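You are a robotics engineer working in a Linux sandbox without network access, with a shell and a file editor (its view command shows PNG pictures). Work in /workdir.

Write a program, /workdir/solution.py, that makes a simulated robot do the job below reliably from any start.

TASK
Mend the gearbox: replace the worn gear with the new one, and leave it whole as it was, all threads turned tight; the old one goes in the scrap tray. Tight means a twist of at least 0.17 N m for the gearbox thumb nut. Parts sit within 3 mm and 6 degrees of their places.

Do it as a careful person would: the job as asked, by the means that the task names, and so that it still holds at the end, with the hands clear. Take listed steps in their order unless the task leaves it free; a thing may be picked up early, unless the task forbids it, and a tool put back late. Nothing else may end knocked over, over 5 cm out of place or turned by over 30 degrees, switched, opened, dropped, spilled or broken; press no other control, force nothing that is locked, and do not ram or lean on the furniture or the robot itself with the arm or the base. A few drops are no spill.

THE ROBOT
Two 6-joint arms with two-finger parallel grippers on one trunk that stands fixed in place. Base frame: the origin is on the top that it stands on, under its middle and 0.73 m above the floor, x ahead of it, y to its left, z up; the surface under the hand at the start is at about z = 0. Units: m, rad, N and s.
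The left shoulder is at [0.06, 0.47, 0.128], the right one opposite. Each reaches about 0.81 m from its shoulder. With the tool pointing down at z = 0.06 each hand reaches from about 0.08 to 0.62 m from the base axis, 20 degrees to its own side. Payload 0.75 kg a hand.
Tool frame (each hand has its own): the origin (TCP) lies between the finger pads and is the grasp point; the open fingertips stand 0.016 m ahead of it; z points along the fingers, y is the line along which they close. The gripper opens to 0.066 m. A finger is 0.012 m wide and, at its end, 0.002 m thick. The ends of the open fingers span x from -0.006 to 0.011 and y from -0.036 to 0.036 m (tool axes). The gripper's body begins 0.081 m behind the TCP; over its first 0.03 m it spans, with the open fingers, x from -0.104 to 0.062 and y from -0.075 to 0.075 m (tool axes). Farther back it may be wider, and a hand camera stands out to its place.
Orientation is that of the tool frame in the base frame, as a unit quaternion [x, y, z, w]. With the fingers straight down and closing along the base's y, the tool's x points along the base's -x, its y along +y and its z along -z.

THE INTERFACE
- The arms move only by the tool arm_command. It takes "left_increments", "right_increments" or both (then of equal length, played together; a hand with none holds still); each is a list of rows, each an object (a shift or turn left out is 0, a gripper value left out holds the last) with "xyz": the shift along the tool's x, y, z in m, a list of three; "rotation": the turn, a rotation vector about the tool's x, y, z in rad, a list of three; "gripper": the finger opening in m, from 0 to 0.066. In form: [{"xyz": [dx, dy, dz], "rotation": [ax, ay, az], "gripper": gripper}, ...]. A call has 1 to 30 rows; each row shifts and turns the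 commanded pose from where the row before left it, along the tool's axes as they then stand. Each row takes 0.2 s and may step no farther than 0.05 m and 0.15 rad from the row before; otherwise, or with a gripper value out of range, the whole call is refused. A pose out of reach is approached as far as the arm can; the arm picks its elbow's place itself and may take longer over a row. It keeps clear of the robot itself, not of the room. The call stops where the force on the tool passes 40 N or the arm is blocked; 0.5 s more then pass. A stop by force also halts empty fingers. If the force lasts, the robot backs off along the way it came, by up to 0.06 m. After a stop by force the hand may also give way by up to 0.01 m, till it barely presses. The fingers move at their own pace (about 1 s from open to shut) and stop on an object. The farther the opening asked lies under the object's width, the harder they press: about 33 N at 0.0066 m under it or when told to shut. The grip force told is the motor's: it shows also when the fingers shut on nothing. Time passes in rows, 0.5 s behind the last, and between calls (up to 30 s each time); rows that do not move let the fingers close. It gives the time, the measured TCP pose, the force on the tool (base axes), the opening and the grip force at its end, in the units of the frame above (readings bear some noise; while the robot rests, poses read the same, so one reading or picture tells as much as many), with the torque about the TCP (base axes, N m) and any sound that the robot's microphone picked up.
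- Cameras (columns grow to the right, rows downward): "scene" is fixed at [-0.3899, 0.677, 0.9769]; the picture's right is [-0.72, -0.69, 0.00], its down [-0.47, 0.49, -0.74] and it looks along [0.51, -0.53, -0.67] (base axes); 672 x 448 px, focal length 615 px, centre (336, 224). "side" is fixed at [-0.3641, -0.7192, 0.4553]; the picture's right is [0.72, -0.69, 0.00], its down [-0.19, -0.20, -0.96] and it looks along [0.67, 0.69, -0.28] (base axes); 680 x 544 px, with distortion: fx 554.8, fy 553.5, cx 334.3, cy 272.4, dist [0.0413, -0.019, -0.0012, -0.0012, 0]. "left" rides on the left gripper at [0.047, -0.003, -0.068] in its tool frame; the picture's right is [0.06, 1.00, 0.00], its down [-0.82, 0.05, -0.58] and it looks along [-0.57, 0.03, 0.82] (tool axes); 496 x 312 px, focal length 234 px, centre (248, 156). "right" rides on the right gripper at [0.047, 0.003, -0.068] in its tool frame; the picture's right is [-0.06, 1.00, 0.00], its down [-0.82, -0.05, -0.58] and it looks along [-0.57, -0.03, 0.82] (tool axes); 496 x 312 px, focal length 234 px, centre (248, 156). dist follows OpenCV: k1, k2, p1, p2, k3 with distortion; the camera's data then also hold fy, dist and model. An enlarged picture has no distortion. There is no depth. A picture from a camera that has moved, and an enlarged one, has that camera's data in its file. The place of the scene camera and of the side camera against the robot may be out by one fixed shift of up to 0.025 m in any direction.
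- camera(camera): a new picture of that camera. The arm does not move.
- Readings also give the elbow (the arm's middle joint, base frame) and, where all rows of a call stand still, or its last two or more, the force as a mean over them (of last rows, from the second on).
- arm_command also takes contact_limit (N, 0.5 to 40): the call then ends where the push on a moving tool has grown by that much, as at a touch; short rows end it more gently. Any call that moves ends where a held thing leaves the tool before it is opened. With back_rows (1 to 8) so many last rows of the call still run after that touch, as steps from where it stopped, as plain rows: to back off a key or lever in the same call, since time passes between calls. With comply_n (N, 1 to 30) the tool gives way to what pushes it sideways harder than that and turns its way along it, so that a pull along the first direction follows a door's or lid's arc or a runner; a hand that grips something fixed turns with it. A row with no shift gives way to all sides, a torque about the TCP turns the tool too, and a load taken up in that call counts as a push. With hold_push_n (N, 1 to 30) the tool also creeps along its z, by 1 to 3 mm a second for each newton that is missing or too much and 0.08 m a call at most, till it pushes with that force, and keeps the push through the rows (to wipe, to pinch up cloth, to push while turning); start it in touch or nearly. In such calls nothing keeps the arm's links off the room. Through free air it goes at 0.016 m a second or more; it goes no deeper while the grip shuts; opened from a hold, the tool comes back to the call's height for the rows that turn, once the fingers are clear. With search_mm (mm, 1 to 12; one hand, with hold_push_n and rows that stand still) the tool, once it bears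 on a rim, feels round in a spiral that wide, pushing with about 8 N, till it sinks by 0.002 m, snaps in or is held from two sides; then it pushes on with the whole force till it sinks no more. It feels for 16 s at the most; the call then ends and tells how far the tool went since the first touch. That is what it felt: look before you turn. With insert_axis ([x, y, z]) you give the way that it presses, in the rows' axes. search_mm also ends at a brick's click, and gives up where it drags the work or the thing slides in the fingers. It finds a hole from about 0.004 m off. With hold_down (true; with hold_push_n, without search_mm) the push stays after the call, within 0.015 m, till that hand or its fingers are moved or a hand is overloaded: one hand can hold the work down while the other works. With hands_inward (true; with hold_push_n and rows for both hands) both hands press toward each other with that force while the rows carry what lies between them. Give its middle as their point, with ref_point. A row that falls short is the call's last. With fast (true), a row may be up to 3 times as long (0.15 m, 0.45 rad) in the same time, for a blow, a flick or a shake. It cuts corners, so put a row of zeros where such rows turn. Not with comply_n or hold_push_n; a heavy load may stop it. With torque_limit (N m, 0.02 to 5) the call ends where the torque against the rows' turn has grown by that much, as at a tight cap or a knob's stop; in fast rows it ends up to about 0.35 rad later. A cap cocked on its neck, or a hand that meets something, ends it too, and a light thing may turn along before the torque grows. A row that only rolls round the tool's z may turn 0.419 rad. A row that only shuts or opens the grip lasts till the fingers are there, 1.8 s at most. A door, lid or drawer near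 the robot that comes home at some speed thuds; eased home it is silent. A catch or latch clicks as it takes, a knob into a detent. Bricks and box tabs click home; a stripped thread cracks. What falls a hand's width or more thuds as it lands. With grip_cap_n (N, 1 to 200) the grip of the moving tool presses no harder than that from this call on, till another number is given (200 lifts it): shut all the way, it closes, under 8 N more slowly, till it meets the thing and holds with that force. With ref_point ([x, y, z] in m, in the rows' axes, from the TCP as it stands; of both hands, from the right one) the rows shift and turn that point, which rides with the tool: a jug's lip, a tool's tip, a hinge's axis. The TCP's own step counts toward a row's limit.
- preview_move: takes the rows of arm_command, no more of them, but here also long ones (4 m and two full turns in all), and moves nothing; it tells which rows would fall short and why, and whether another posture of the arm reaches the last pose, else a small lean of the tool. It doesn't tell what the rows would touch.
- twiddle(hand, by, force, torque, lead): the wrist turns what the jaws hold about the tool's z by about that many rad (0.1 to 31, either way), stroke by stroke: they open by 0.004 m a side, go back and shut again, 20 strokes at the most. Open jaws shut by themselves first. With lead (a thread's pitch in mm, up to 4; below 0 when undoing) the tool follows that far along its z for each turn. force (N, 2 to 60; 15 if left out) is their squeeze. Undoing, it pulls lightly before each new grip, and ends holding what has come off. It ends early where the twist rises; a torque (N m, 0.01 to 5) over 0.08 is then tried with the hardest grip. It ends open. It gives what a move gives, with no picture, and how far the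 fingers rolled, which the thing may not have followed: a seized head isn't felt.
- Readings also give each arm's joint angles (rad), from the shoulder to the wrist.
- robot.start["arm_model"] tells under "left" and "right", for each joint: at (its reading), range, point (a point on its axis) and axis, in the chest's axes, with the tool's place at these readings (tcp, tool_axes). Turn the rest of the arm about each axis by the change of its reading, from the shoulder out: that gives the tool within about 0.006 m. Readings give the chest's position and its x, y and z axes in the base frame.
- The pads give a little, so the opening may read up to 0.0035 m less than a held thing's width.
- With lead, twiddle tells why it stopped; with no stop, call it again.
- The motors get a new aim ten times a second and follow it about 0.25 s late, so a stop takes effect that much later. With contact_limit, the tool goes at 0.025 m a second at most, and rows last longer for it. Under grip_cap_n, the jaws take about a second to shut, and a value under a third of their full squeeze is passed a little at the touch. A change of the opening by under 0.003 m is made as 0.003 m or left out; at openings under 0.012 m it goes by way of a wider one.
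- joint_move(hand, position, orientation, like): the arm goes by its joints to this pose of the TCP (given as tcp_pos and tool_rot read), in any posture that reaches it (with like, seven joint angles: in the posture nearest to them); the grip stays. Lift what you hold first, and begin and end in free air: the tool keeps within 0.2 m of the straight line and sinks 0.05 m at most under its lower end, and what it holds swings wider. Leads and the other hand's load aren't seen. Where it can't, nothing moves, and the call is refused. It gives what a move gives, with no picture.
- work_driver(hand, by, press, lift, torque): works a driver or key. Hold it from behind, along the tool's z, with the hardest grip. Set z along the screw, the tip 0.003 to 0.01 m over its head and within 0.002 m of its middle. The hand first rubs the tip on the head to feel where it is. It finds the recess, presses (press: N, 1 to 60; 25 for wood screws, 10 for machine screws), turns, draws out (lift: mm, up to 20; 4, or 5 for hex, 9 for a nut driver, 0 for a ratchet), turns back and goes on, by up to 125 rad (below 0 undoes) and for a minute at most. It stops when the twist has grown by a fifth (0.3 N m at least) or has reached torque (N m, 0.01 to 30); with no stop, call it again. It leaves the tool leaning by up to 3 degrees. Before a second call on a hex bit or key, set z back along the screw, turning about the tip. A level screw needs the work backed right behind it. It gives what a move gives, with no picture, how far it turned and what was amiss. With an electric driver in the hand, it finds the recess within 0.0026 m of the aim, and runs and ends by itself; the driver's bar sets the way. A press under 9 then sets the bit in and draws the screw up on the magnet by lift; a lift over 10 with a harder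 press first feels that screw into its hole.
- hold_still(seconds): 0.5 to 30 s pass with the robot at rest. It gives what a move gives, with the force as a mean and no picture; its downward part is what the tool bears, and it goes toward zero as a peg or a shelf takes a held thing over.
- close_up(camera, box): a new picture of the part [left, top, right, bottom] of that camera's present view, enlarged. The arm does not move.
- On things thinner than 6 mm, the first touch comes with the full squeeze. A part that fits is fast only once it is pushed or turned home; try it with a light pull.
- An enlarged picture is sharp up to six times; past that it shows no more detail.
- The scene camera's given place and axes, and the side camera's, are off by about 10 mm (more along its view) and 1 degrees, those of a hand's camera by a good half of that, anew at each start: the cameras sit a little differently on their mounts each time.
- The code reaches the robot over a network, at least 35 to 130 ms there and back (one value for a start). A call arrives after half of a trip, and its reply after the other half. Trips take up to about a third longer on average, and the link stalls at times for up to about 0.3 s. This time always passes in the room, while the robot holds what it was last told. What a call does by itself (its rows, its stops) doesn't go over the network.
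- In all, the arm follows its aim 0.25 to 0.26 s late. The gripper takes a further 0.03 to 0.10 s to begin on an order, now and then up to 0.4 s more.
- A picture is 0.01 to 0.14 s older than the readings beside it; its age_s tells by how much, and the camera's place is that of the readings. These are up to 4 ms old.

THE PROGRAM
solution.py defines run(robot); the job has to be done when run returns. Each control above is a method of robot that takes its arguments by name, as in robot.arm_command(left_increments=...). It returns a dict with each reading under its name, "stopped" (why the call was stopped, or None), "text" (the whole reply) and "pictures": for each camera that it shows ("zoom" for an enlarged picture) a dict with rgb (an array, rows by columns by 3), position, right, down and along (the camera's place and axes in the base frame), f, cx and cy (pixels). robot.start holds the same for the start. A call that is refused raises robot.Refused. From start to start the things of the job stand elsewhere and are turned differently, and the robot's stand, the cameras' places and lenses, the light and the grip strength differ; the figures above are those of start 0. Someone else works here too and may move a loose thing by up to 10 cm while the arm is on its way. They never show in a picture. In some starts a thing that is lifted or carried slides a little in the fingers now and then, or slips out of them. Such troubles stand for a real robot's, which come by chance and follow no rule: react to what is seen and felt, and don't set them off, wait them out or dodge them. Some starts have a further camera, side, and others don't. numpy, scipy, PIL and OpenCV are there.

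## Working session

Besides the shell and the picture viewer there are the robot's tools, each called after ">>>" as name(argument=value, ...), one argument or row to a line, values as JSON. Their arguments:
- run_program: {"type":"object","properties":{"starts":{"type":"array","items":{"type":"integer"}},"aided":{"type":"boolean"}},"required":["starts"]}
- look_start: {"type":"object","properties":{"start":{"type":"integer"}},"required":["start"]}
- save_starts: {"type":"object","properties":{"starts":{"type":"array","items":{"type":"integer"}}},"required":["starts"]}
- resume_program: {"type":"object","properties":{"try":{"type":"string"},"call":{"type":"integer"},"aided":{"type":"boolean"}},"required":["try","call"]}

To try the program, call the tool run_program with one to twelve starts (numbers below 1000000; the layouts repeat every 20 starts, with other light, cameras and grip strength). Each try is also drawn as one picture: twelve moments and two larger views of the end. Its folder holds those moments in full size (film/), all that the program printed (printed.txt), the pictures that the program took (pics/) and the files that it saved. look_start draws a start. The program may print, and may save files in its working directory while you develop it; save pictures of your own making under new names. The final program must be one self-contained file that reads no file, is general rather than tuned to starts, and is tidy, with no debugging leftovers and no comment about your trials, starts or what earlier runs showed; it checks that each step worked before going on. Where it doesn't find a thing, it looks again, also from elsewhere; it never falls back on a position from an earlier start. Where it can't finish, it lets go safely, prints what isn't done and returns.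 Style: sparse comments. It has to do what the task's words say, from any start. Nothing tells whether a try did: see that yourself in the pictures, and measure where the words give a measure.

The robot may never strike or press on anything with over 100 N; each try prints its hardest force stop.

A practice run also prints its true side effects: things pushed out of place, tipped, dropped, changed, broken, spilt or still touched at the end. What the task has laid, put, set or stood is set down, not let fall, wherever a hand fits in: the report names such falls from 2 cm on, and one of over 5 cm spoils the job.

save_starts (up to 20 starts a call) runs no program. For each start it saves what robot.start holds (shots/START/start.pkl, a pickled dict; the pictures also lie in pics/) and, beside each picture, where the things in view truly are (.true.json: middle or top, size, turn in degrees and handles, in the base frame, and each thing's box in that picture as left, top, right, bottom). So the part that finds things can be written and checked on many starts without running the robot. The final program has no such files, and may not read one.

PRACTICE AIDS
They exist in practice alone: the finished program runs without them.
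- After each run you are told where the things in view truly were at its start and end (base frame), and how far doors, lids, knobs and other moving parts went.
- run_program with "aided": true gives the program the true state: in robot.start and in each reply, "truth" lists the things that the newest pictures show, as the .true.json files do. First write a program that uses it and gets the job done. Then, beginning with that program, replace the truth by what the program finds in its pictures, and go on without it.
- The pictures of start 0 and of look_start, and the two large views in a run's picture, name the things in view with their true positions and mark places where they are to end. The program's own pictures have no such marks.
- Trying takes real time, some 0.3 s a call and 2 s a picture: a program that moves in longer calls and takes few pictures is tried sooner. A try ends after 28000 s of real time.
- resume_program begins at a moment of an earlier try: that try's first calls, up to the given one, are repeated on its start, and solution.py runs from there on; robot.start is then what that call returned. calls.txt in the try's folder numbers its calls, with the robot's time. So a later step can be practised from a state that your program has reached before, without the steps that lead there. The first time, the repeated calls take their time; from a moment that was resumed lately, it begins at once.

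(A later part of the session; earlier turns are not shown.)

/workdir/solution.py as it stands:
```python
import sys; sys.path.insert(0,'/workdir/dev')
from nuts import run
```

>>> run_program(
  starts=[265,266,267,268,269,270,271,273],
  aided=true,
)

```text
start 265: the program ran to its end; ended at 818 s after 540 calls; force stops 1, the hardest at 40 N; side effects: none; picture: runs/056_start265/film.png
truly, at the start (base frame, m): output gear middle [0.175, -0.051, 0.048], turned -90.0 degrees; new gear middle [0.292, -0.212, 0.019], turned 25.0 degrees; middle gear middle [0.175, -0.015, 0.058], turned -90.0 degrees; bearing bridge middle [0.175, -0.015, 0.077], turned -90.0 degrees; gearbox thumb nut middle [0.175, 0.073, 0.089], turned -90.0 degrees; gearbox thumb nut middle [0.175, -0.103, 0.089], turned -90.0 degrees; worn gear middle [0.175, 0.021, 0.053], turned -90.0 degrees; scrap top [0.175, 0.163, 0.013], turned -90.0 degrees; gearbox leaflet middle [0.476, -0.034, 0.133], turned -91.0 degrees; gearbox case middle [0.2, -0.015, 0.049], turned -90.0 degrees; gearbox board middle [0.21, -0.015, 0.005], turned -90.0 degrees; scrap tray middle [0.175, 0.163, 0.02], turned -90.0 degrees; dust cloth middle [0.351, 0.374, 0.001], its own corners [[0.218, 0.51, 0.002], [0.214, 0.25, 0.001], [0.477, 0.243, 0.001], [0.48, 0.503, 0.002]], 100% lying open
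truly, at the end (base frame, m): output gear middle [0.177, -0.058, 0.048], turned -88.0 degrees; new gear middle [0.298, -0.23, 0.019], turned 25.0 degrees; middle gear middle [0.175, -0.022, 0.058], turned -88.0 degrees; bearing bridge middle [0.175, -0.022, 0.077], turned -88.0 degrees; gearbox thumb nut middle [0.172, 0.066, 0.089], turned 175.0 degrees; gearbox thumb nut middle [0.178, -0.11, 0.089], turned -88.0 degrees; worn gear middle [0.174, 0.014, 0.053], turned -88.0 degrees; scrap top [0.177, 0.144, 0.013], turned -89.0 degrees; dust cloth middle [0.351, 0.374, 0.001], its own corners [[0.218, 0.51, 0.002], [0.214, 0.25, 0.001], [0.477, 0.243, 0.001], [0.48, 0.503, 0.002]], 100% lying open; scrap tray middle [0.177, 0.144, 0.02], turned -89.0 degrees; gearbox leaflet middle [0.476, -0.034, 0.133], turned -91.0 degrees; gearbox board middle [0.215, -0.034, 0.005], turned -89.0 degrees
trouble 3 stopped in row 4 (left hand): the force on the tool passed its limit at 40 N (the readings are from after the stop)
Trying again: stopped in row 10 (left hand): the held thing left the tool
Trying again: the thumb nut can't be seen on its stud
Trying again: the thumb nut can't be seen on its stud
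done

start 266: the program ran to its end; ended at 849 s after 552 calls; force stops 0; side effects: none; picture: runs/056_start266/film.png
truly, at the start (base frame, m): output gear middle [0.325, -0.101, 0.048], turned -90.0 degrees; new gear middle [0.341, -0.283, 0.019], turned 45.0 degrees; middle gear middle [0.325, -0.065, 0.058], turned -90.0 degrees; bearing bridge middle [0.325, -0.065, 0.077], turned -90.0 degrees; gearbox thumb nut middle [0.325, 0.023, 0.089], turned -90.0 degrees; gearbox thumb nut middle [0.325, -0.153, 0.089], turned -90.0 degrees; worn gear middle [0.325, -0.029, 0.053], turned -90.0 degrees; scrap top [0.325, 0.113, 0.013], turned -90.0 degrees; scrap tray middle [0.325, 0.113, 0.02], turned -90.0 degrees; gearbox case middle [0.35, -0.065, 0.049], turned -90.0 degrees; gearbox board middle [0.36, -0.065, 0.005], turned -90.0 degrees; dust cloth middle [0.501, 0.324, 0.001], its own corners [[0.368, 0.46, 0.002], [0.364, 0.2, 0.001], [0.627, 0.193, 0.001], [0.63, 0.453, 0.002]], 100% lying open; gearbox leaflet middle [0.625, -0.057, 0.133], turned -90.0 degrees
truly, at the end (base frame, m): output gear middle [0.322, -0.088, 0.048], turned -88.0 degrees; new gear middle [0.341, -0.282, 0.019], turned 45.0 degrees; middle gear middle [0.321, -0.052, 0.058], turned -88.0 degrees; bearing bridge middle [0.321, -0.052, 0.077], turned -88.0 degrees; gearbox thumb nut middle [0.317, 0.036, 0.089], turned -48.0 degrees; gearbox thumb nut middle [0.324, -0.14, 0.089], turned -88.0 degrees; worn gear middle [0.32, -0.016, 0.053], turned -88.0 degrees; scrap top [0.333, 0.115, 0.013], turned -88.0 degrees; dust cloth middle [0.501, 0.324, 0.001], its own corners [[0.368, 0.46, 0.002], [0.364, 0.2, 0.001], [0.627, 0.193, 0.001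], [0.63, 0.453, 0.002]], 100% lying open; scrap tray middle [0.333, 0.115, 0.02], turned -88.0 degrees; gearbox board middle [0.36, -0.065, 0.005], turned -90.0 degrees; gearbox case middle [0.346, -0.051, 0.049], turned -88.0 degrees
Trying again: the thumb nut sat askew in the fingers
done

start 267: the program ran to its end; ended at 809 s after 520 calls; force stops 0; side effects: none; picture: runs/056_start267/film.png
truly, at the start (base frame, m): output gear middle [0.175, -0.151, 0.048], turned -90.0 degrees; new gear middle [0.325, -0.299, 0.019], turned -1.0 degrees; middle gear middle [0.175, -0.115, 0.058], turned -90.0 degrees; bearing bridge middle [0.175, -0.115, 0.077], turned -90.0 degrees; gearbox thumb nut middle [0.175, -0.027, 0.089], turned -90.0 degrees; gearbox thumb nut middle [0.175, -0.203, 0.089], turned -90.0 degrees; worn gear middle [0.175, -0.079, 0.053], turned -90.0 degrees; scrap top [0.175, 0.063, 0.013], turned -90.0 degrees; dust cloth middle [0.351, 0.274, 0.001], its own corners [[0.218, 0.41, 0.002], [0.214, 0.15, 0.001], [0.477, 0.143, 0.001], [0.48, 0.403, 0.002]], 100% lying open; gearbox leaflet middle [0.482, -0.097, 0.133], turned -92.0 degrees; gearbox board middle [0.21, -0.115, 0.005], turned -90.0 degrees; gearbox case middle [0.2, -0.115, 0.049], turned -90.0 degrees
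truly, at the end (base frame, m): output gear middle [0.172, -0.164, 0.048], turned -91.0 degrees; new gear middle [0.326, -0.298, 0.019], turned -1.0 degrees; middle gear middle [0.172, -0.128, 0.058], turned -91.0 degrees; bearing bridge middle [0.172, -0.128, 0.077], turned -91.0 degrees; gearbox thumb nut middle [0.174, -0.04, 0.089], turned -91.0 degrees; gearbox thumb nut middle [0.171, -0.216, 0.089], turned -43.0 degrees; worn gear middle [0.173, -0.092, 0.053], turned -91.0 degrees; scrap top [0.176, 0.064, 0.013], turned -90.0 degrees; dust cloth middle [0.351, 0.274, 0.001], its own corners [[0.218, 0.41, 0.002], [0.214, 0.15, 0.001], [0.477, 0.143, 0.001], [0.48, 0.403, 0.002]], 100% lying open; gearbox leaflet middle [0.482, -0.097, 0.133], turned -92.0 degrees; gearbox case middle [0.197, -0.128, 0.049], turned -91.0 degrees; gearbox board middle [0.211, -0.115, 0.005], turned -90.0 degrees; scrap tray middle [0.176, 0.064, 0.02], turned -90.0 degrees
done

start 268: the program ran to its end; ended at 831 s after 530 calls; force stops 0; side effects: none; picture: runs/056_start268/film.png
truly, at the start (base frame, m): output gear middle [0.225, -0.101, 0.048], turned -90.0 degrees; new gear middle [0.341, -0.256, 0.019], turned 24.0 degrees; middle gear middle [0.225, -0.065, 0.058], turned -90.0 degrees; bearing bridge middle [0.225, -0.065, 0.077], turned -90.0 degrees; gearbox thumb nut middle [0.225, 0.023, 0.089], turned -90.0 degrees; gearbox thumb nut middle [0.225, -0.153, 0.089], turned -90.0 degrees; worn gear middle [0.225, -0.029, 0.053], turned -90.0 degrees; scrap top [0.225, 0.113, 0.013], turned -90.0 degrees; scrap tray middle [0.225, 0.113, 0.02], turned -90.0 degrees; gearbox case middle [0.25, -0.065, 0.049], turned -90.0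 degrees; gearbox leaflet middle [0.532, -0.062, 0.133], turned -91.0 degrees; gearbox board middle [0.26, -0.065, 0.005], turned -90.0 degrees; dust cloth middle [0.401, 0.324, 0.001], its own corners [[0.268, 0.46, 0.002], [0.264, 0.2, 0.001], [0.527, 0.193, 0.001], [0.53, 0.453, 0.002]], 100% lying open
truly, at the end (base frame, m): output gear middle [0.216, -0.102, 0.048], turned -94.0 degrees; new gear middle [0.343, -0.247, 0.019], turned 24.0 degrees; middle gear middle [0.218, -0.066, 0.058], turned -93.0 degrees; bearing bridge middle [0.218, -0.066, 0.077], turned -94.0 degrees; gearbox thumb nut middle [0.224, 0.022, 0.089], turned -94.0 degrees; gearbox thumb nut middle [0.212, -0.154, 0.089], turned -112.0 degrees; worn gear middle [0.22, -0.03, 0.053], turned -93.0 degrees; scrap top [0.227, 0.122, 0.013], turned -90.0 degrees; dust cloth middle [0.401, 0.324, 0.001], its own corners [[0.268, 0.46, 0.002], [0.264, 0.2, 0.001], [0.527, 0.193, 0.001], [0.53, 0.453, 0.002]], 100% lying open; scrap tray middle [0.227, 0.122, 0.02], turned -90.0 degrees; gearbox leaflet middle [0.532, -0.062, 0.133], turned -91.0 degrees; gearbox case middle [0.243, -0.068, 0.049], turned -94.0 degrees; gearbox board middle [0.262, -0.056, 0.005], turned -90.0 degrees
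done

start 269: the program ran to its end; ended at 823 s after 528 calls; force stops 0; side effects: none; picture: runs/056_start269/film.png
truly, at the start (base frame, m): output gear middle [0.225, -0.101, 0.048], turned -90.0 degrees; new gear middle [0.375, -0.238, 0.019], turned -29.0 degrees; middle gear middle [0.225, -0.065, 0.058], turned -90.0 degrees; bearing bridge middle [0.225, -0.065, 0.077], turned -90.0 degrees; gearbox thumb nut middle [0.225, 0.023, 0.089], turned -90.0 degrees; gearbox thumb nut middle [0.225, -0.153, 0.089], turned -90.0 degrees; worn gear middle [0.225, -0.029, 0.053], turned -90.0 degrees; scrap top [0.225, 0.113, 0.013], turned -90.0 degrees; gearbox leaflet middle [0.534, -0.078, 0.133], turned -91.0 degrees; scrap tray middle [0.225, 0.113, 0.02], turned -90.0 degrees; gearbox case middle [0.25, -0.065, 0.049], turned -90.0 degrees; gearbox board middle [0.26, -0.065, 0.005], turned -90.0 degrees; dust cloth middle [0.401, 0.324, 0.001], its own corners [[0.268, 0.46, 0.002], [0.264, 0.2, 0.001], [0.527, 0.193, 0.001], [0.53, 0.453, 0.002]], 100% lying open
truly, at the end (base frame, m): output gear middle [0.224, -0.087, 0.048], turned -90.0 degrees; new gear middle [0.375, -0.239, 0.019], turned -29.0 degrees; middle gear middle [0.223, -0.051, 0.058], turned -90.0 degrees; bearing bridge middle [0.223, -0.05, 0.077], turned -90.0 degrees; gearbox thumb nut middle [0.223, 0.038, 0.089], turned -129.0 degrees; gearbox thumb nut middle [0.224, -0.138, 0.089], turned -89.0 degrees; worn gear middle [0.223, -0.014, 0.053], turned -90.0 degrees; scrap top [0.226, 0.112, 0.013], turned -90.0 degrees; dust cloth middle [0.401, 0.324, 0.001], its own corners [[0.268, 0.46, 0.002], [0.264, 0.2, 0.001], [0.527, 0.193, 0.001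], [0.53, 0.453, 0.002]], 100% lying open; scrap tray middle [0.226, 0.112, 0.02], turned -90.0 degrees; gearbox leaflet middle [0.534, -0.078, 0.133], turned -91.0 degrees; gearbox board middle [0.261, -0.066, 0.005], turned -90.0 degrees; gearbox case middle [0.248, -0.05, 0.049], turned -90.0 degrees
done

start 270: the program ran to its end; ended at 844 s after 552 calls; force stops 0; side effects: none; picture: runs/056_start270/film.png
truly, at the start (base frame, m): output gear middle [0.325, -0.001, 0.048], turned -90.0 degrees; new gear middle [0.474, -0.16, 0.019], turned -100.0 degrees; middle gear middle [0.325, 0.035, 0.058], turned -90.0 degrees; bearing bridge middle [0.325, 0.035, 0.077], turned -90.0 degrees; gearbox thumb nut middle [0.325, 0.123, 0.089], turned -90.0 degrees; gearbox thumb nut middle [0.325, -0.053, 0.089], turned -90.0 degrees; worn gear middle [0.325, 0.071, 0.053], turned -90.0 degrees; scrap top [0.325, 0.213, 0.013], turned -90.0 degrees; gearbox case middle [0.35, 0.035, 0.049], turned -90.0 degrees; gearbox board middle [0.36, 0.035, 0.005], turned -90.0 degrees; dust cloth middle [0.501, 0.424, 0.001], its own corners [[0.368, 0.56, 0.002], [0.364, 0.3, 0.001], [0.627, 0.293, 0.001], [0.63, 0.553, 0.002]], 100% lying open; scrap tray middle [0.325, 0.213, 0.02], turned -90.0 degrees; gearbox leaflet middle [0.636, 0.058, 0.133], turned -90.0 degrees
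truly, at the end (base frame, m): output gear middle [0.322, 0.007, 0.048], turned -88.0 degrees; new gear middle [0.474, -0.159, 0.019], turned -100.0 degrees; middle gear middle [0.32, 0.043, 0.058], turned -88.0 degrees; bearing bridge middle [0.321, 0.043, 0.077], turned -88.0 degrees; gearbox thumb nut middle [0.318, 0.131, 0.089], turned -131.0 degrees; gearbox thumb nut middle [0.324, -0.045, 0.089], turned -88.0 degrees; worn gear middle [0.319, 0.079, 0.053], turned -88.0 degrees; scrap top [0.324, 0.214, 0.013], turned -90.0 degrees; dust cloth middle [0.501, 0.424, 0.001], its own corners [[0.368, 0.56, 0.002], [0.364, 0.3, 0.001], [0.627, 0.293, 0.001], [0.63, 0.553, 0.002]], 100% lying open; scrap tray middle [0.324, 0.214, 0.02], turned -90.0 degrees; gearbox case middle [0.346, 0.044, 0.049], turned -88.0 degrees; gearbox board middle [0.36, 0.035, 0.005], turned -90.0 degrees
done

start 271: the program ran to its end; ended at 841 s after 523 calls; force stops 0; side effects: none; picture: runs/056_start271/film.png
truly, at the start (base frame, m): output gear middle [0.275, -0.201, 0.048], turned -90.0 degrees; new gear middle [0.424, -0.291, 0.019], turned 83.0 degrees; middle gear middle [0.275, -0.165, 0.058], turned -90.0 degrees; bearing bridge middle [0.275, -0.165, 0.077], turned -90.0 degrees; gearbox thumb nut middle [0.275, -0.077, 0.089], turned -90.0 degrees; gearbox thumb nut middle [0.275, -0.253, 0.089], turned -90.0 degrees; worn gear middle [0.275, -0.129, 0.053], turned -90.0 degrees; scrap top [0.275, 0.013, 0.013], turned -90.0 degrees; scrap tray middle [0.275, 0.013, 0.02], turned -90.0 degrees; gearbox case middle [0.3, -0.165, 0.049], turned -90.0 degrees; gearbox board middle [0.31, -0.165, 0.005], turned -90.0 degrees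; gearbox leaflet middle [0.579, -0.2, 0.133], turned -88.0 degrees; dust cloth middle [0.451, 0.224, 0.001], its own corners [[0.318, 0.36, 0.002], [0.314, 0.1, 0.001], [0.577, 0.093, 0.001], [0.58, 0.353, 0.002]], 100% lying open
truly, at the end (base frame, m): output gear middle [0.267, -0.208, 0.048], turned -93.0 degrees; new gear middle [0.426, -0.289, 0.019], turned 83.0 degrees; middle gear middle [0.269, -0.172, 0.058], turned -93.0 degrees; bearing bridge middle [0.269, -0.172, 0.077], turned -93.0 degrees; gearbox thumb nut middle [0.274, -0.084, 0.089], turned -93.0 degrees; gearbox thumb nut middle [0.264, -0.26, 0.089], turned -69.0 degrees; worn gear middle [0.271, -0.136, 0.053], turned -93.0 degrees; scrap top [0.276, 0.015, 0.013], turned -90.0 degrees; dust cloth middle [0.451, 0.224, 0.001], its own corners [[0.318, 0.36, 0.002], [0.314, 0.1, 0.001], [0.577, 0.093, 0.001], [0.58, 0.353, 0.002]], 100% lying open; gearbox case middle [0.294, -0.174, 0.049], turned -93.0 degrees; gearbox board middle [0.312, -0.163, 0.005], turned -90.0 degrees; gearbox leaflet middle [0.579, -0.2, 0.133], turned -88.0 degrees
done

start 273: the program ran to its end; ended at 839 s after 540 calls; force stops 0; side effects: none; picture: runs/056_start273/film.png
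truly, at the start (base frame, m): output gear middle [0.175, -0.101, 0.048], turned -90.0 degrees; new gear middle [0.305, -0.162, 0.019], turned -110.0 degrees; middle gear middle [0.175, -0.065, 0.058], turned -90.0 degrees; bearing bridge middle [0.175, -0.065, 0.077], turned -90.0 degrees; gearbox thumb nut middle [0.175, 0.023, 0.089], turned -90.0 degrees; gearbox thumb nut middle [0.175, -0.153, 0.089], turned -90.0 degrees; worn gear middle [0.175, -0.029, 0.053], turned -90.0 degrees; scrap top [0.175, 0.113, 0.013], turned -90.0 degrees; gearbox leaflet middle [0.48, -0.063, 0.133], turned -91.0 degrees; scrap tray middle [0.175, 0.113, 0.02], turned -90.0 degrees; gearbox case middle [0.2, -0.065, 0.049], turned -90.0 degrees; gearbox board middle [0.21, -0.065, 0.005], turned -90.0 degrees; dust cloth middle [0.351, 0.324, 0.001], its own corners [[0.218, 0.46, 0.002], [0.214, 0.2, 0.001], [0.477, 0.193, 0.001], [0.48, 0.453, 0.002]], 100% lying open
truly, at the end (base frame, m): output gear middle [0.178, -0.094, 0.048], turned -90.0 degrees; new gear middle [0.308, -0.17, 0.019], turned -110.0 degrees; middle gear middle [0.178, -0.058, 0.058], turned -90.0 degrees; bearing bridge middle [0.178, -0.058, 0.077], turned -90.0 degrees; gearbox thumb nut middle [0.178, 0.03, 0.089], turned -3.0 degrees; gearbox thumb nut middle [0.178, -0.146, 0.089], turned -90.0 degrees; worn gear middle [0.178, -0.022, 0.053], turned -90.0 degrees; scrap top [0.178, 0.105, 0.013], turned -90.0 degrees; dust cloth middle [0.351, 0.324, 0.001], its own corners [[0.218, 0.46, 0.002], [0.214, 0.2, 0.001], [0.477, 0.193, 0.001], [0.48, 0.453, 0.002]], 100% lying open; gearbox leaflet middle [0.48, -0.063, 0.133], turned -91.0 degrees; scrap tray middle [0.178, 0.105, 0.02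], turned -90.0 degrees; gearbox board middle [0.213, -0.073, 0.005], turned -90.0 degrees; gearbox case middle [0.203, -0.058, 0.049], turned -90.0 degrees
done
```

```bash
cd /workdir; cp dev/final_051.py solution.py; for d in runs/056_*; do echo $d; cat $d/printed.txt; grep -h "^TRIAL\|^CARRIED\|^PULL\|^TROUBLE\|^OPENED" $d/log.txt | cut -c1-150 | awk '/^PULL/{p=$2" seen "$6; next} /^CARRIED/{c=$0; next} /^TRIAL/{print $1,$2,$3,$4,$5,$6,$7,"| lift",p,"|",c; c=""; next} /^TROUBLE/{print}'; done
```

```text
runs/056_start265
trouble 3 stopped in row 4 (left hand): the force on the tool passed its limit at 40 N (the readings are from after the stop)
Trying again: stopped in row 10 (left hand): the held thing left the tool
Trying again: the thumb nut can't be seen on its stud
Trying again: the thumb nut can't be seen on its stud
done
TRIAL 0 aside 1.0 height 5.5 ON | lift 1.0 seen 4.48 | 
TRIAL 1 aside 1.2 height 5.5 ON | lift 0.4 seen 4.53 | 
TRIAL 2 aside 0.6 height 5.5 ON | lift -0.0 seen 4.64 | 
TROUBLE stopped in row 4 (left hand): the force on the tool passed its limit at 40 N (the readings are from after the stop) [((0.175, -0.1, 0.089), 0)
TROUBLE 299.3 stopped in row 10 (left hand): the held thing left the tool
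TROUBLE 310.2 the thumb nut can't be seen on its stud
TROUBLE 322.7 the thumb nut can't be seen on its stud
TRIAL 4 aside 0.5 height 5.7 ON | lift 0.4 seen 4.6 | 
TRIAL 5 aside 0.9 height 6.7 ON | lift 0.9 seen 5.13 | 
TRIAL 6 aside 0.2 height 5.8 ON | lift 1.0 seen 4.79 | 
TRIAL 7 aside 0.9 height 5.6 ON | lift 0.5 seen 4.13 | 
TRIAL 8 aside 0.8 height 5.4 ON | lift 0.8 seen 4.36 | 
TRIAL 9 aside 1.2 height 5.4 ON | lift 0.5 seen 4.34 | 
TRIAL 10 aside 0.5 height 5.9 ON | lift 1.7 seen 4.78 | 
TRIAL 11 aside 5.6 height 7.1 off | lift 5.5 seen None | CARRIED True [-0.9 -6.1  6. ]
TRIAL 12 aside 2.2 height 6.5 off | lift 4.5 seen 10.48 | 
TRIAL 13 aside 0.3 height 5.4 ON | lift 1.3 seen 4.75 | 
runs/056_start266
Trying again: the thumb nut sat askew in the fingers
done
TRIAL 0 aside 1.9 height 5.8 ON | lift 0.5 seen 5.61 | 
TRIAL 1 aside 0.7 height 5.4 ON | lift 0.3 seen 5.13 | 
TRIAL 2 aside 0.6 height 5.6 ON | lift 1.6 seen 5.1 | 
TRIAL 3 aside 3.8 height 6.9 off | lift 3.3 seen None | CARRIED True [-2.9 -1.4  4.3]
TRIAL 4 aside 0.8 height 5.5 ON | lift 1.9 seen 5.34 | 
TRIAL 5 aside 2.8 height 6.8 off | lift 8.8 seen 16.58 | 
TRIAL 6 aside 0.2 height 5.6 ON | lift 0.6 seen 4.88 | 
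TRIAL 7 aside 0.0 height 5.7 ON | lift 3.6 seen 5.66 | 
TRIAL 8 aside 0.3 height 5.5 ON | lift 0.5 seen 4.89 | 
TRIAL 9 aside 0.1 height 5.6 ON | lift 0.6 seen 4.96 | 
TRIAL 10 aside 1.0 height 5.4 ON | lift -0.1 seen 4.32 | 
TRIAL 11 aside 1.0 height 5.4 ON | lift 0.8 seen 5.08 | 
TRIAL 12 aside 0.6 height 5.7 ON | lift 2.0 seen 5.24 | 
TRIAL 13 aside 1.3 height 5.8 ON | lift 1.1 seen 5.27 | 
TROUBLE 722.9 the thumb nut sat askew in the fingers
runs/056_start267
done
TRIAL 0 aside 0.9 height 6.2 ON | lift 0.8 seen 5.54 | 
TRIAL 1 aside 0.4 height 6.1 ON | lift 1.8 seen 5.92 | 
TRIAL 2 aside 0.4 height 6.3 ON | lift 1.0 seen 5.62 | 
TRIAL 3 aside 0.6 height 6.4 ON | lift 1.1 seen 5.58 | 
TRIAL 4 aside 0.8 height 6.0 ON | lift 1.4 seen 5.79 | 
TRIAL 5 aside 0.1 height 6.2 ON | lift 1.2 seen 5.42 | 
TRIAL 6 aside 1.1 height 6.1 ON | lift 1.3 seen 5.36 | 
TRIAL 7 aside 1.1 height 6.1 ON | lift 0.8 seen 5.67 | 
TRIAL 8 aside 0.5 height 6.0 ON | lift 2.5 seen 6.22 | 
TRIAL 9 aside 0.6 height 6.3 ON | lift 1.1 seen 5.27 | 
TRIAL 10 aside 0.7 height 6.1 ON | lift 1.5 seen 5.79 | 
TRIAL 11 aside 0.2 height 6.1 ON | lift 1.6 seen 5.7 | 
TRIAL 12 aside 0.5 height 6.2 ON | lift 1.6 seen 5.65 | 
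runs/056_start268
done
TRIAL 0 aside 0.2 height 6.8 ON | lift 1.5 seen 6.03 | 
TRIAL 1 aside 0.3 height 6.3 ON | lift 0.5 seen 5.61 | 
TRIAL 2 aside 0.3 height 6.5 ON | lift 1.4 seen 5.94 | 
TRIAL 3 aside 1.0 height 6.7 ON | lift 0.5 seen 4.96 | 
TRIAL 4 aside 0.6 height 6.7 ON | lift 0.9 seen 5.65 | 
TRIAL 5 aside 0.9 height 6.6 ON | lift 1.0 seen 5.39 | 
TRIAL 6 aside 0.9 height 6.6 ON | lift 1.7 seen 5.87 | 
TRIAL 7 aside 0.9 height 6.6 ON | lift 1.6 seen 5.37 | 
TRIAL 8 aside 0.7 height 6.4 ON | lift 1.0 seen 5.79 | 
TRIAL 9 aside 1.0 height 6.8 ON | lift 0.2 seen 5.68 | 
TRIAL 10 aside 0.4 height 6.5 ON | lift 2.4 seen 6.06 | 
TRIAL 11 aside 0.3 height 6.6 ON | lift 1.1 seen 5.77 | 
TRIAL 12 aside 0.2 height 6.6 ON | lift 1.0 seen 5.72 | 
runs/056_start269
done
TRIAL 0 aside 0.1 height 5.6 ON | lift 0.8 seen 5.17 | 
TRIAL 1 aside 1.0 height 5.7 ON | lift 0.4 seen 5.12 | 
TRIAL 2 aside 1.4 height 5.9 ON | lift 0.1 seen 4.68 | 
TRIAL 3 aside 0.4 height 5.7 ON | lift 0.3 seen 4.79 | 
TRIAL 4 aside 0.3 height 6.0 ON | lift 0.1 seen 4.57 | 
TRIAL 5 aside 2.7 height 6.8 ON | lift 0.4 seen 5.87 | 
TRIAL 6 aside 1.5 height 5.7 ON | lift 0.1 seen 5.33 | 
TRIAL 7 aside 2.5 height 7.0 off | lift 3.0 seen 12.56 | 
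TRIAL 8 aside 3.0 height 7.1 off | lift 3.7 seen None | CARRIED True [ 4.4 -0.8  4.9]
TRIAL 9 aside 0.2 height 5.7 ON | lift 0.9 seen 5.26 | 
TRIAL 10 aside 0.4 height 6.0 ON | lift 0.1 seen 4.76 | 
TRIAL 11 aside 0.2 height 5.7 ON | lift 0.6 seen 4.93 | 
TRIAL 12 aside 0.4 height 5.9 ON | lift 1.6 seen 5.14 | 
TRIAL 13 aside 0.0 height 5.8 ON | lift 1.0 seen 5.25 | 
runs/056_start270
done
TRIAL 0 aside 0.4 height 5.6 ON | lift 2.3 seen 5.96 | 
TRIAL 1 aside 2.0 height 6.8 ON | lift 0.2 seen 6.42 | 
TRIAL 2 aside 2.7 height 6.8 off | lift 3.0 seen 10.74 | 
TRIAL 3 aside 1.1 height 6.8 ON | lift 0.4 seen 5.84 | 
TRIAL 4 aside 0.2 height 5.5 ON | lift 1.0 seen 5.12 | 
TRIAL 5 aside 0.5 height 5.7 ON | lift 0.7 seen 4.89 | 
TRIAL 6 aside 0.5 height 5.9 ON | lift 1.6 seen 5.53 | 
TRIAL 7 aside 0.5 height 5.6 ON | lift 1.1 seen 4.81 | 
TRIAL 8 aside 3.0 height 7.1 off | lift 3.7 seen None | CARRIED True [ 2.7 -5.1  4.9]
TRIAL 9 aside 0.4 height 5.5 ON | lift 1.1 seen 5.13 | 
TRIAL 10 aside 0.6 height 5.7 ON | lift 2.0 seen 5.38 | 
TRIAL 11 aside 0.3 height 5.4 ON | lift 1.5 seen 4.97 | 
TRIAL 12 aside 0.7 height 5.7 ON | lift 1.7 seen 5.63 | 
TRIAL 13 aside 0.6 height 5.6 ON | lift 1.0 seen 5.11 | 
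runs/056_start271
done
TRIAL 0 aside 1.2 height 5.9 ON | lift 0.2 seen 5.1 | 
TRIAL 1 aside 0.6 height 6.1 ON | lift 2.8 seen 5.46 | 
TRIAL 2 aside 0.2 height 6.0 ON | lift 0.2 seen 5.29 | 
TRIAL 3 aside 3.2 height 6.9 off | lift 5.6 seen None | CARRIED True [0.3 5.4 7. ]
TRIAL 4 aside 2.5 height 7.1 ON | lift 0.2 seen 5.86 | 
TRIAL 5 aside 0.8 height 5.9 ON | lift 1.8 seen 5.46 | 
TRIAL 6 aside 0.7 height 6.2 ON | lift 0.9 seen 5.22 | 
TRIAL 7 aside 0.7 height 5.6 ON | lift 1.1 seen 5.09 | 
TRIAL 8 aside 0.3 height 5.7 ON | lift 2.0 seen 5.65 | 
TRIAL 9 aside 0.5 height 5.9 ON | lift 2.9 seen 5.39 | 
TRIAL 10 aside 2.2 height 6.9 ON | lift 0.7 seen 5.44 | 
TRIAL 11 aside 0.2 height 5.7 ON | lift 0.3 seen 4.72 | 
TRIAL 12 aside 1.0 height 5.5 ON | lift 0.6 seen 5.5 | 
runs/056_start273
done
TRIAL 0 aside 1.6 height 5.7 ON | lift 1.6 seen 4.92 | 
TRIAL 1 aside 0.4 height 5.3 ON | lift 1.2 seen 4.71 | 
TRIAL 2 aside 1.1 height 5.5 ON | lift 1.8 seen 4.58 | 
TRIAL 3 aside 0.4 height 5.2 ON | lift 4.3 seen 5.31 | 
TRIAL 4 aside 0.4 height 5.2 ON | lift 3.8 seen 5.17 | 
TRIAL 5 aside 0.4 height 5.8 ON | lift 1.6 seen 5.0 | 
TRIAL 6 aside 1.0 height 5.4 ON | lift 0.4 seen 4.96 | 
TRIAL 7 aside 1.2 height 5.6 ON | lift 0.2 seen 4.65 | 
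TRIAL 8 aside 0.6 height 5.9 ON | lift 0.9 seen 5.11 | 
TRIAL 9 aside 0.6 height 5.4 ON | lift 2.4 seen 5.48 | 
TRIAL 10 aside 0.8 height 5.8 ON | lift -0.0 seen 4.9 | 
TRIAL 11 aside 2.5 height 6.9 off | lift 3.7 seen 12.3 | 
TRIAL 12 aside 0.7 height 5.7 ON | lift 0.4 seen 4.78 | 
TRIAL 13 aside 2.4 height 5.5 ON | lift 1.1 seen 4.53 | 
```

```bash
cd /workdir; awk '/=== STEP t3/,/=== STEP t4/' runs/056_start265/log.txt | grep -v "settle\|went" | cut -c1-260
```

```text
=== STEP t3 trial call 165 clock 271.7 real 659
HOLD thumb nut [0.1 0.  1.3] 0.0
 look 168 l 275.1 0.67 219 surprise [ 0.4 -0.2  0.2 -0.  -0.1  0.1] at [ -0.8  88.6 126.6] G [175.8 -18.5  -0.4] m [0.7 0.2 0.1 0.5]
 see  168_thumb l 275.1 0.52 63 col 0.89 moved [-0.6  0.   0.5 -0.1 -0.5 -1.4] at [176.1  69.5 106.4] tilt 0.3 [([0.174, 0.076, 0.116], 0), ([0.175, -0.101, 0.089], 0)]
HOLD thumb nut [-0.6  0.   1.8] 0.5
 look 171 l 279.8 0.82 79 surprise [-0.3  0.1  0.6  0.1  0.1 -0.1] at [ -0.3  86.8 112.1] G [175.7 -18.5  -0.5] m [0.7 0.2 0.1 0.5]
 see  171_thumb l 279.8 0.53 65 col 1.00 moved [ 0.5  0.  -0.4 -0.   1.1 -0.2] at [175.8  68.4  92.7] tilt 1.0 [([0.174, 0.075, 0.102], 0), ([0.175, -0.101, 0.089], 0)]
    STOP 284.7 stopped in row 4 (left hand): the force on the tool passed its limit at 40 N (the readings are from after the stop); the commanded pose is now the measured one
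TROUBLE stopped in row 4 (left hand): the force on the tool passed its limit at 40 N (the readings are from after the stop) [((0.175, -0.1, 0.089), 0), ((0.175, 0.076, 0.097), 2)]
 look 181 l 290.9 0.69 255 surprise [-0.1 -0.8 -0.2 -0.1 -0.   0.1] at [ -0.2  88.1 129.5] G [175.8 -18.5  -0.5] m [0.7 0.2 0.1 0.5]
 look 183 l 293.6 0.70 99 surprise [-0.2 -0.3 -0.2  0.1 -0.1  0.1] at [  0.2  87.4 129.7] G [175.8 -18.5  -0.5] m [0.7 0.2 0.1 0.5]
 look 185 l 295.9 0.75 102 surprise [ 0.4  0.1  0.1  0.   0.  -0.2] at [ -0.6  87.5 105.2] G [175.8 -18.5  -0.5] m [0.7 0.2 0.1 0.5]
 see  185_thumb l 295.9 0.44 86 col 1.00 moved [0.2 0.2 0.7 0.1 0.1 5.6] at [176.5  69.3  86.3] tilt 0.1 [([0.175, 0.076, 0.095], 0), ([0.175, -0.1, 0.089], 0)]
NUT 6.05 seen 5.35
    STOP 299.3 stopped in row 10 (left hand): the held thing left the tool; the commanded pose is now the measured one
TROUBLE 299.3 stopped in row 10 (left hand): the held thing left the tool
 look 190 l 304.1 0.38 143 surprise [-0.6  4.4 -0.4  0.4  0.  -1.7] at [  1.   88.8 129.2] G [175.8 -18.5  -0.5] m [0.7 0.2 0.1 0.5]
 look 192 l 306.9 0.40 52 surprise [ 0.6 -0.6  0.5 -0.3 -0.2 -0.4] at [  0.1  91.4 128.4] G [175.6 -18.3  -0.6] m [0.5 0.2 0.1 0.6]
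 look 195 l 310.2 0.43 64 surprise [-0.2 -3.  -0.2 -0.7  0.1 -0.5] at [  0.4  87.1 117.7] G [175.6 -18.2  -0.5] m [0.5 0.2 0.1 0.5]
 see  195_thumb l 310.2 0.08 15 col 0.00 moved [-0.6 -0.6 -4.8 -0.2  0.1  1.1] at [176.6  70.7  91.9] tilt 0.2 [([0.176, 0.058, 0.095], 0), ([0.181, -0.118, 0.089], 0)]
NUT 6.05 seen None
TROUBLE 310.2 the thumb nut can't be seen on its stud
 look 200 l 316.7 0.39 145 surprise [ 0.6  3.3  0.   0.  -0.2  0. ] at [ -0.3  89.5 125.5] G [175.9 -18.1  -0.4] m [0.5 0.2 0.1 0.5]
 look 202 l 319.4 0.41 57 surprise [ 0.1 -3.2  0.3 -0.4  0.  -0.1] at [  0.4  91.  125.2] G [176.1 -17.9  -0.4] m [0.4 0.1 0.1 0.5]
 look 205 l 322.7 0.42 61 surprise [-0.1 -1.2  1.4 -0.1 -0.  -0.1] at [  0.3  87.7 116.5] G [176.1 -17.7  -0.4] m [0.4 0.1 0.1 0.5]
 see  205_thumb l 322.7 0.08 15 col 0.00 moved [-0.6 -0.8 -4.2 -0.3  0.1  7.1] at [177.   71.3  91.3] tilt 0.2 [([0.176, 0.057, 0.095], 0), ([0.181, -0.118, 0.089], 0)]
NUT 6.05 seen None
TROUBLE 322.7 the thumb nut can't be seen on its stud
 look 210 l 329.2 0.42 171 surprise [ 1.6 -0.2  0.1  0.  -0.2  0.1] at [  0.4  87.6 135.1] G [176.3 -17.7  -0.3] m [0.3 0.1 0.1 0.5]
 see  211_thumb l 329.2 0.06 11 col 0.09 moved [-0.4  0.5 -1.5  0.9  1.1  1. ] at [177.5  69.9  82.5] tilt 1.4 [([0.174, 0.053, 0.095], 0), ([0.18, -0.123, 0.089], 0)]
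 see  212_thumb l 329.2 0.06 11 col 0.10 moved [0.1 0.4 2.3 1.1 1.  1.3] at [177.4  70.5  83.7] tilt 1.5 [([0.174, 0.053, 0.095], 0), ([0.18, -0.123, 0.089], 0)]
candidates thumb nut [([0.225, -0.186, 0.009], 1.46), ([0.161, -0.115, 0.083], 1.33), ([0.178, -0.133, 0.056], 1.14)]
 look 215 l 334.4 0.61 320 surprise [ 5.  19.5 -1.6  0.1  0.  -0.3] at [ -6.3 193.4 179.8] G [176.5 -17.7  -0.3] m [0.4 0.1 0.1 0.5]
candidates thumb nut [([0.176, 0.065, 0.083], 1.37), ([0.185, 0.018, 0.043], 1.32), ([0.272, 0.267, 0.009], 1.15)]
 see  216_thumb l 334.4 0.54 107 col 0.88 moved [-1.   0.2  1.4 -0.   0.1  3.7] at [176.7  64.3  81.6] tilt 0.2 [([0.174, 0.053, 0.095], 0), ([0.18, -0.123, 0.089], 0)]
 see  218_thumb l 339.0 0.50 97 col 0.91 moved [-0.8  0.8 -1.7  0.1 -0.1  0.2] at [177.6  63.4  83.3] tilt 0.2 [([0.174, 0.053, 0.095], 0), ([0.18, -0.123, 0.089], 0)]
 see  220_thumb l 341.4 0.45 87 col 1.00 moved [-0.3  0.1 -0.2  0.2  0.4  0.1] at [177.7  63.2  83.5] tilt 0.4 [([0.174, 0.053, 0.095], 0), ([0.18, -0.123, 0.089], 0)]
GRIP thumb nut 345.1 0.0228 [-0.9 -0.3 -0.2 -0.8 -5.4  3.1]
 see  226_thumb l 350.3 0.58 70 col 0.96 moved [ 0.1  0.1  0.4 -0.   0.2 -0.4] at [286.  112.3  28.4] tilt 0.5 [([0.282, 0.103, 0.041], 1), ([0.18, -0.121, 0.089], 0)]
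 see  228_thumb l 352.4 0.48 57 col 0.83 moved [ 0.4  0.  -0.4 -0.1  0.5  0.1] at [286.3 114.4   6. ] tilt 0.6 [([0.281, 0.105, 0.018], 0), ([0.18, -0.121, 0.089], 0)]
LAY thumb nut 352.4 [0.285 0.115 0.009] short -2.8 [-0.3  0.5 -0.8]
 see  231_thumb l 355.1 0.47 91 col 1.00 moved [ 0.5 -0.4  0.4  0.2  0.1 -0. ] at [285.9 114.8   5.7] tilt 0.6 [([0.281, 0.105, 0.018], 0), ([0.18, -0.121, 0.089], 0)]
=== STEP t4 trial call 231 clock 355.1 real 814
```

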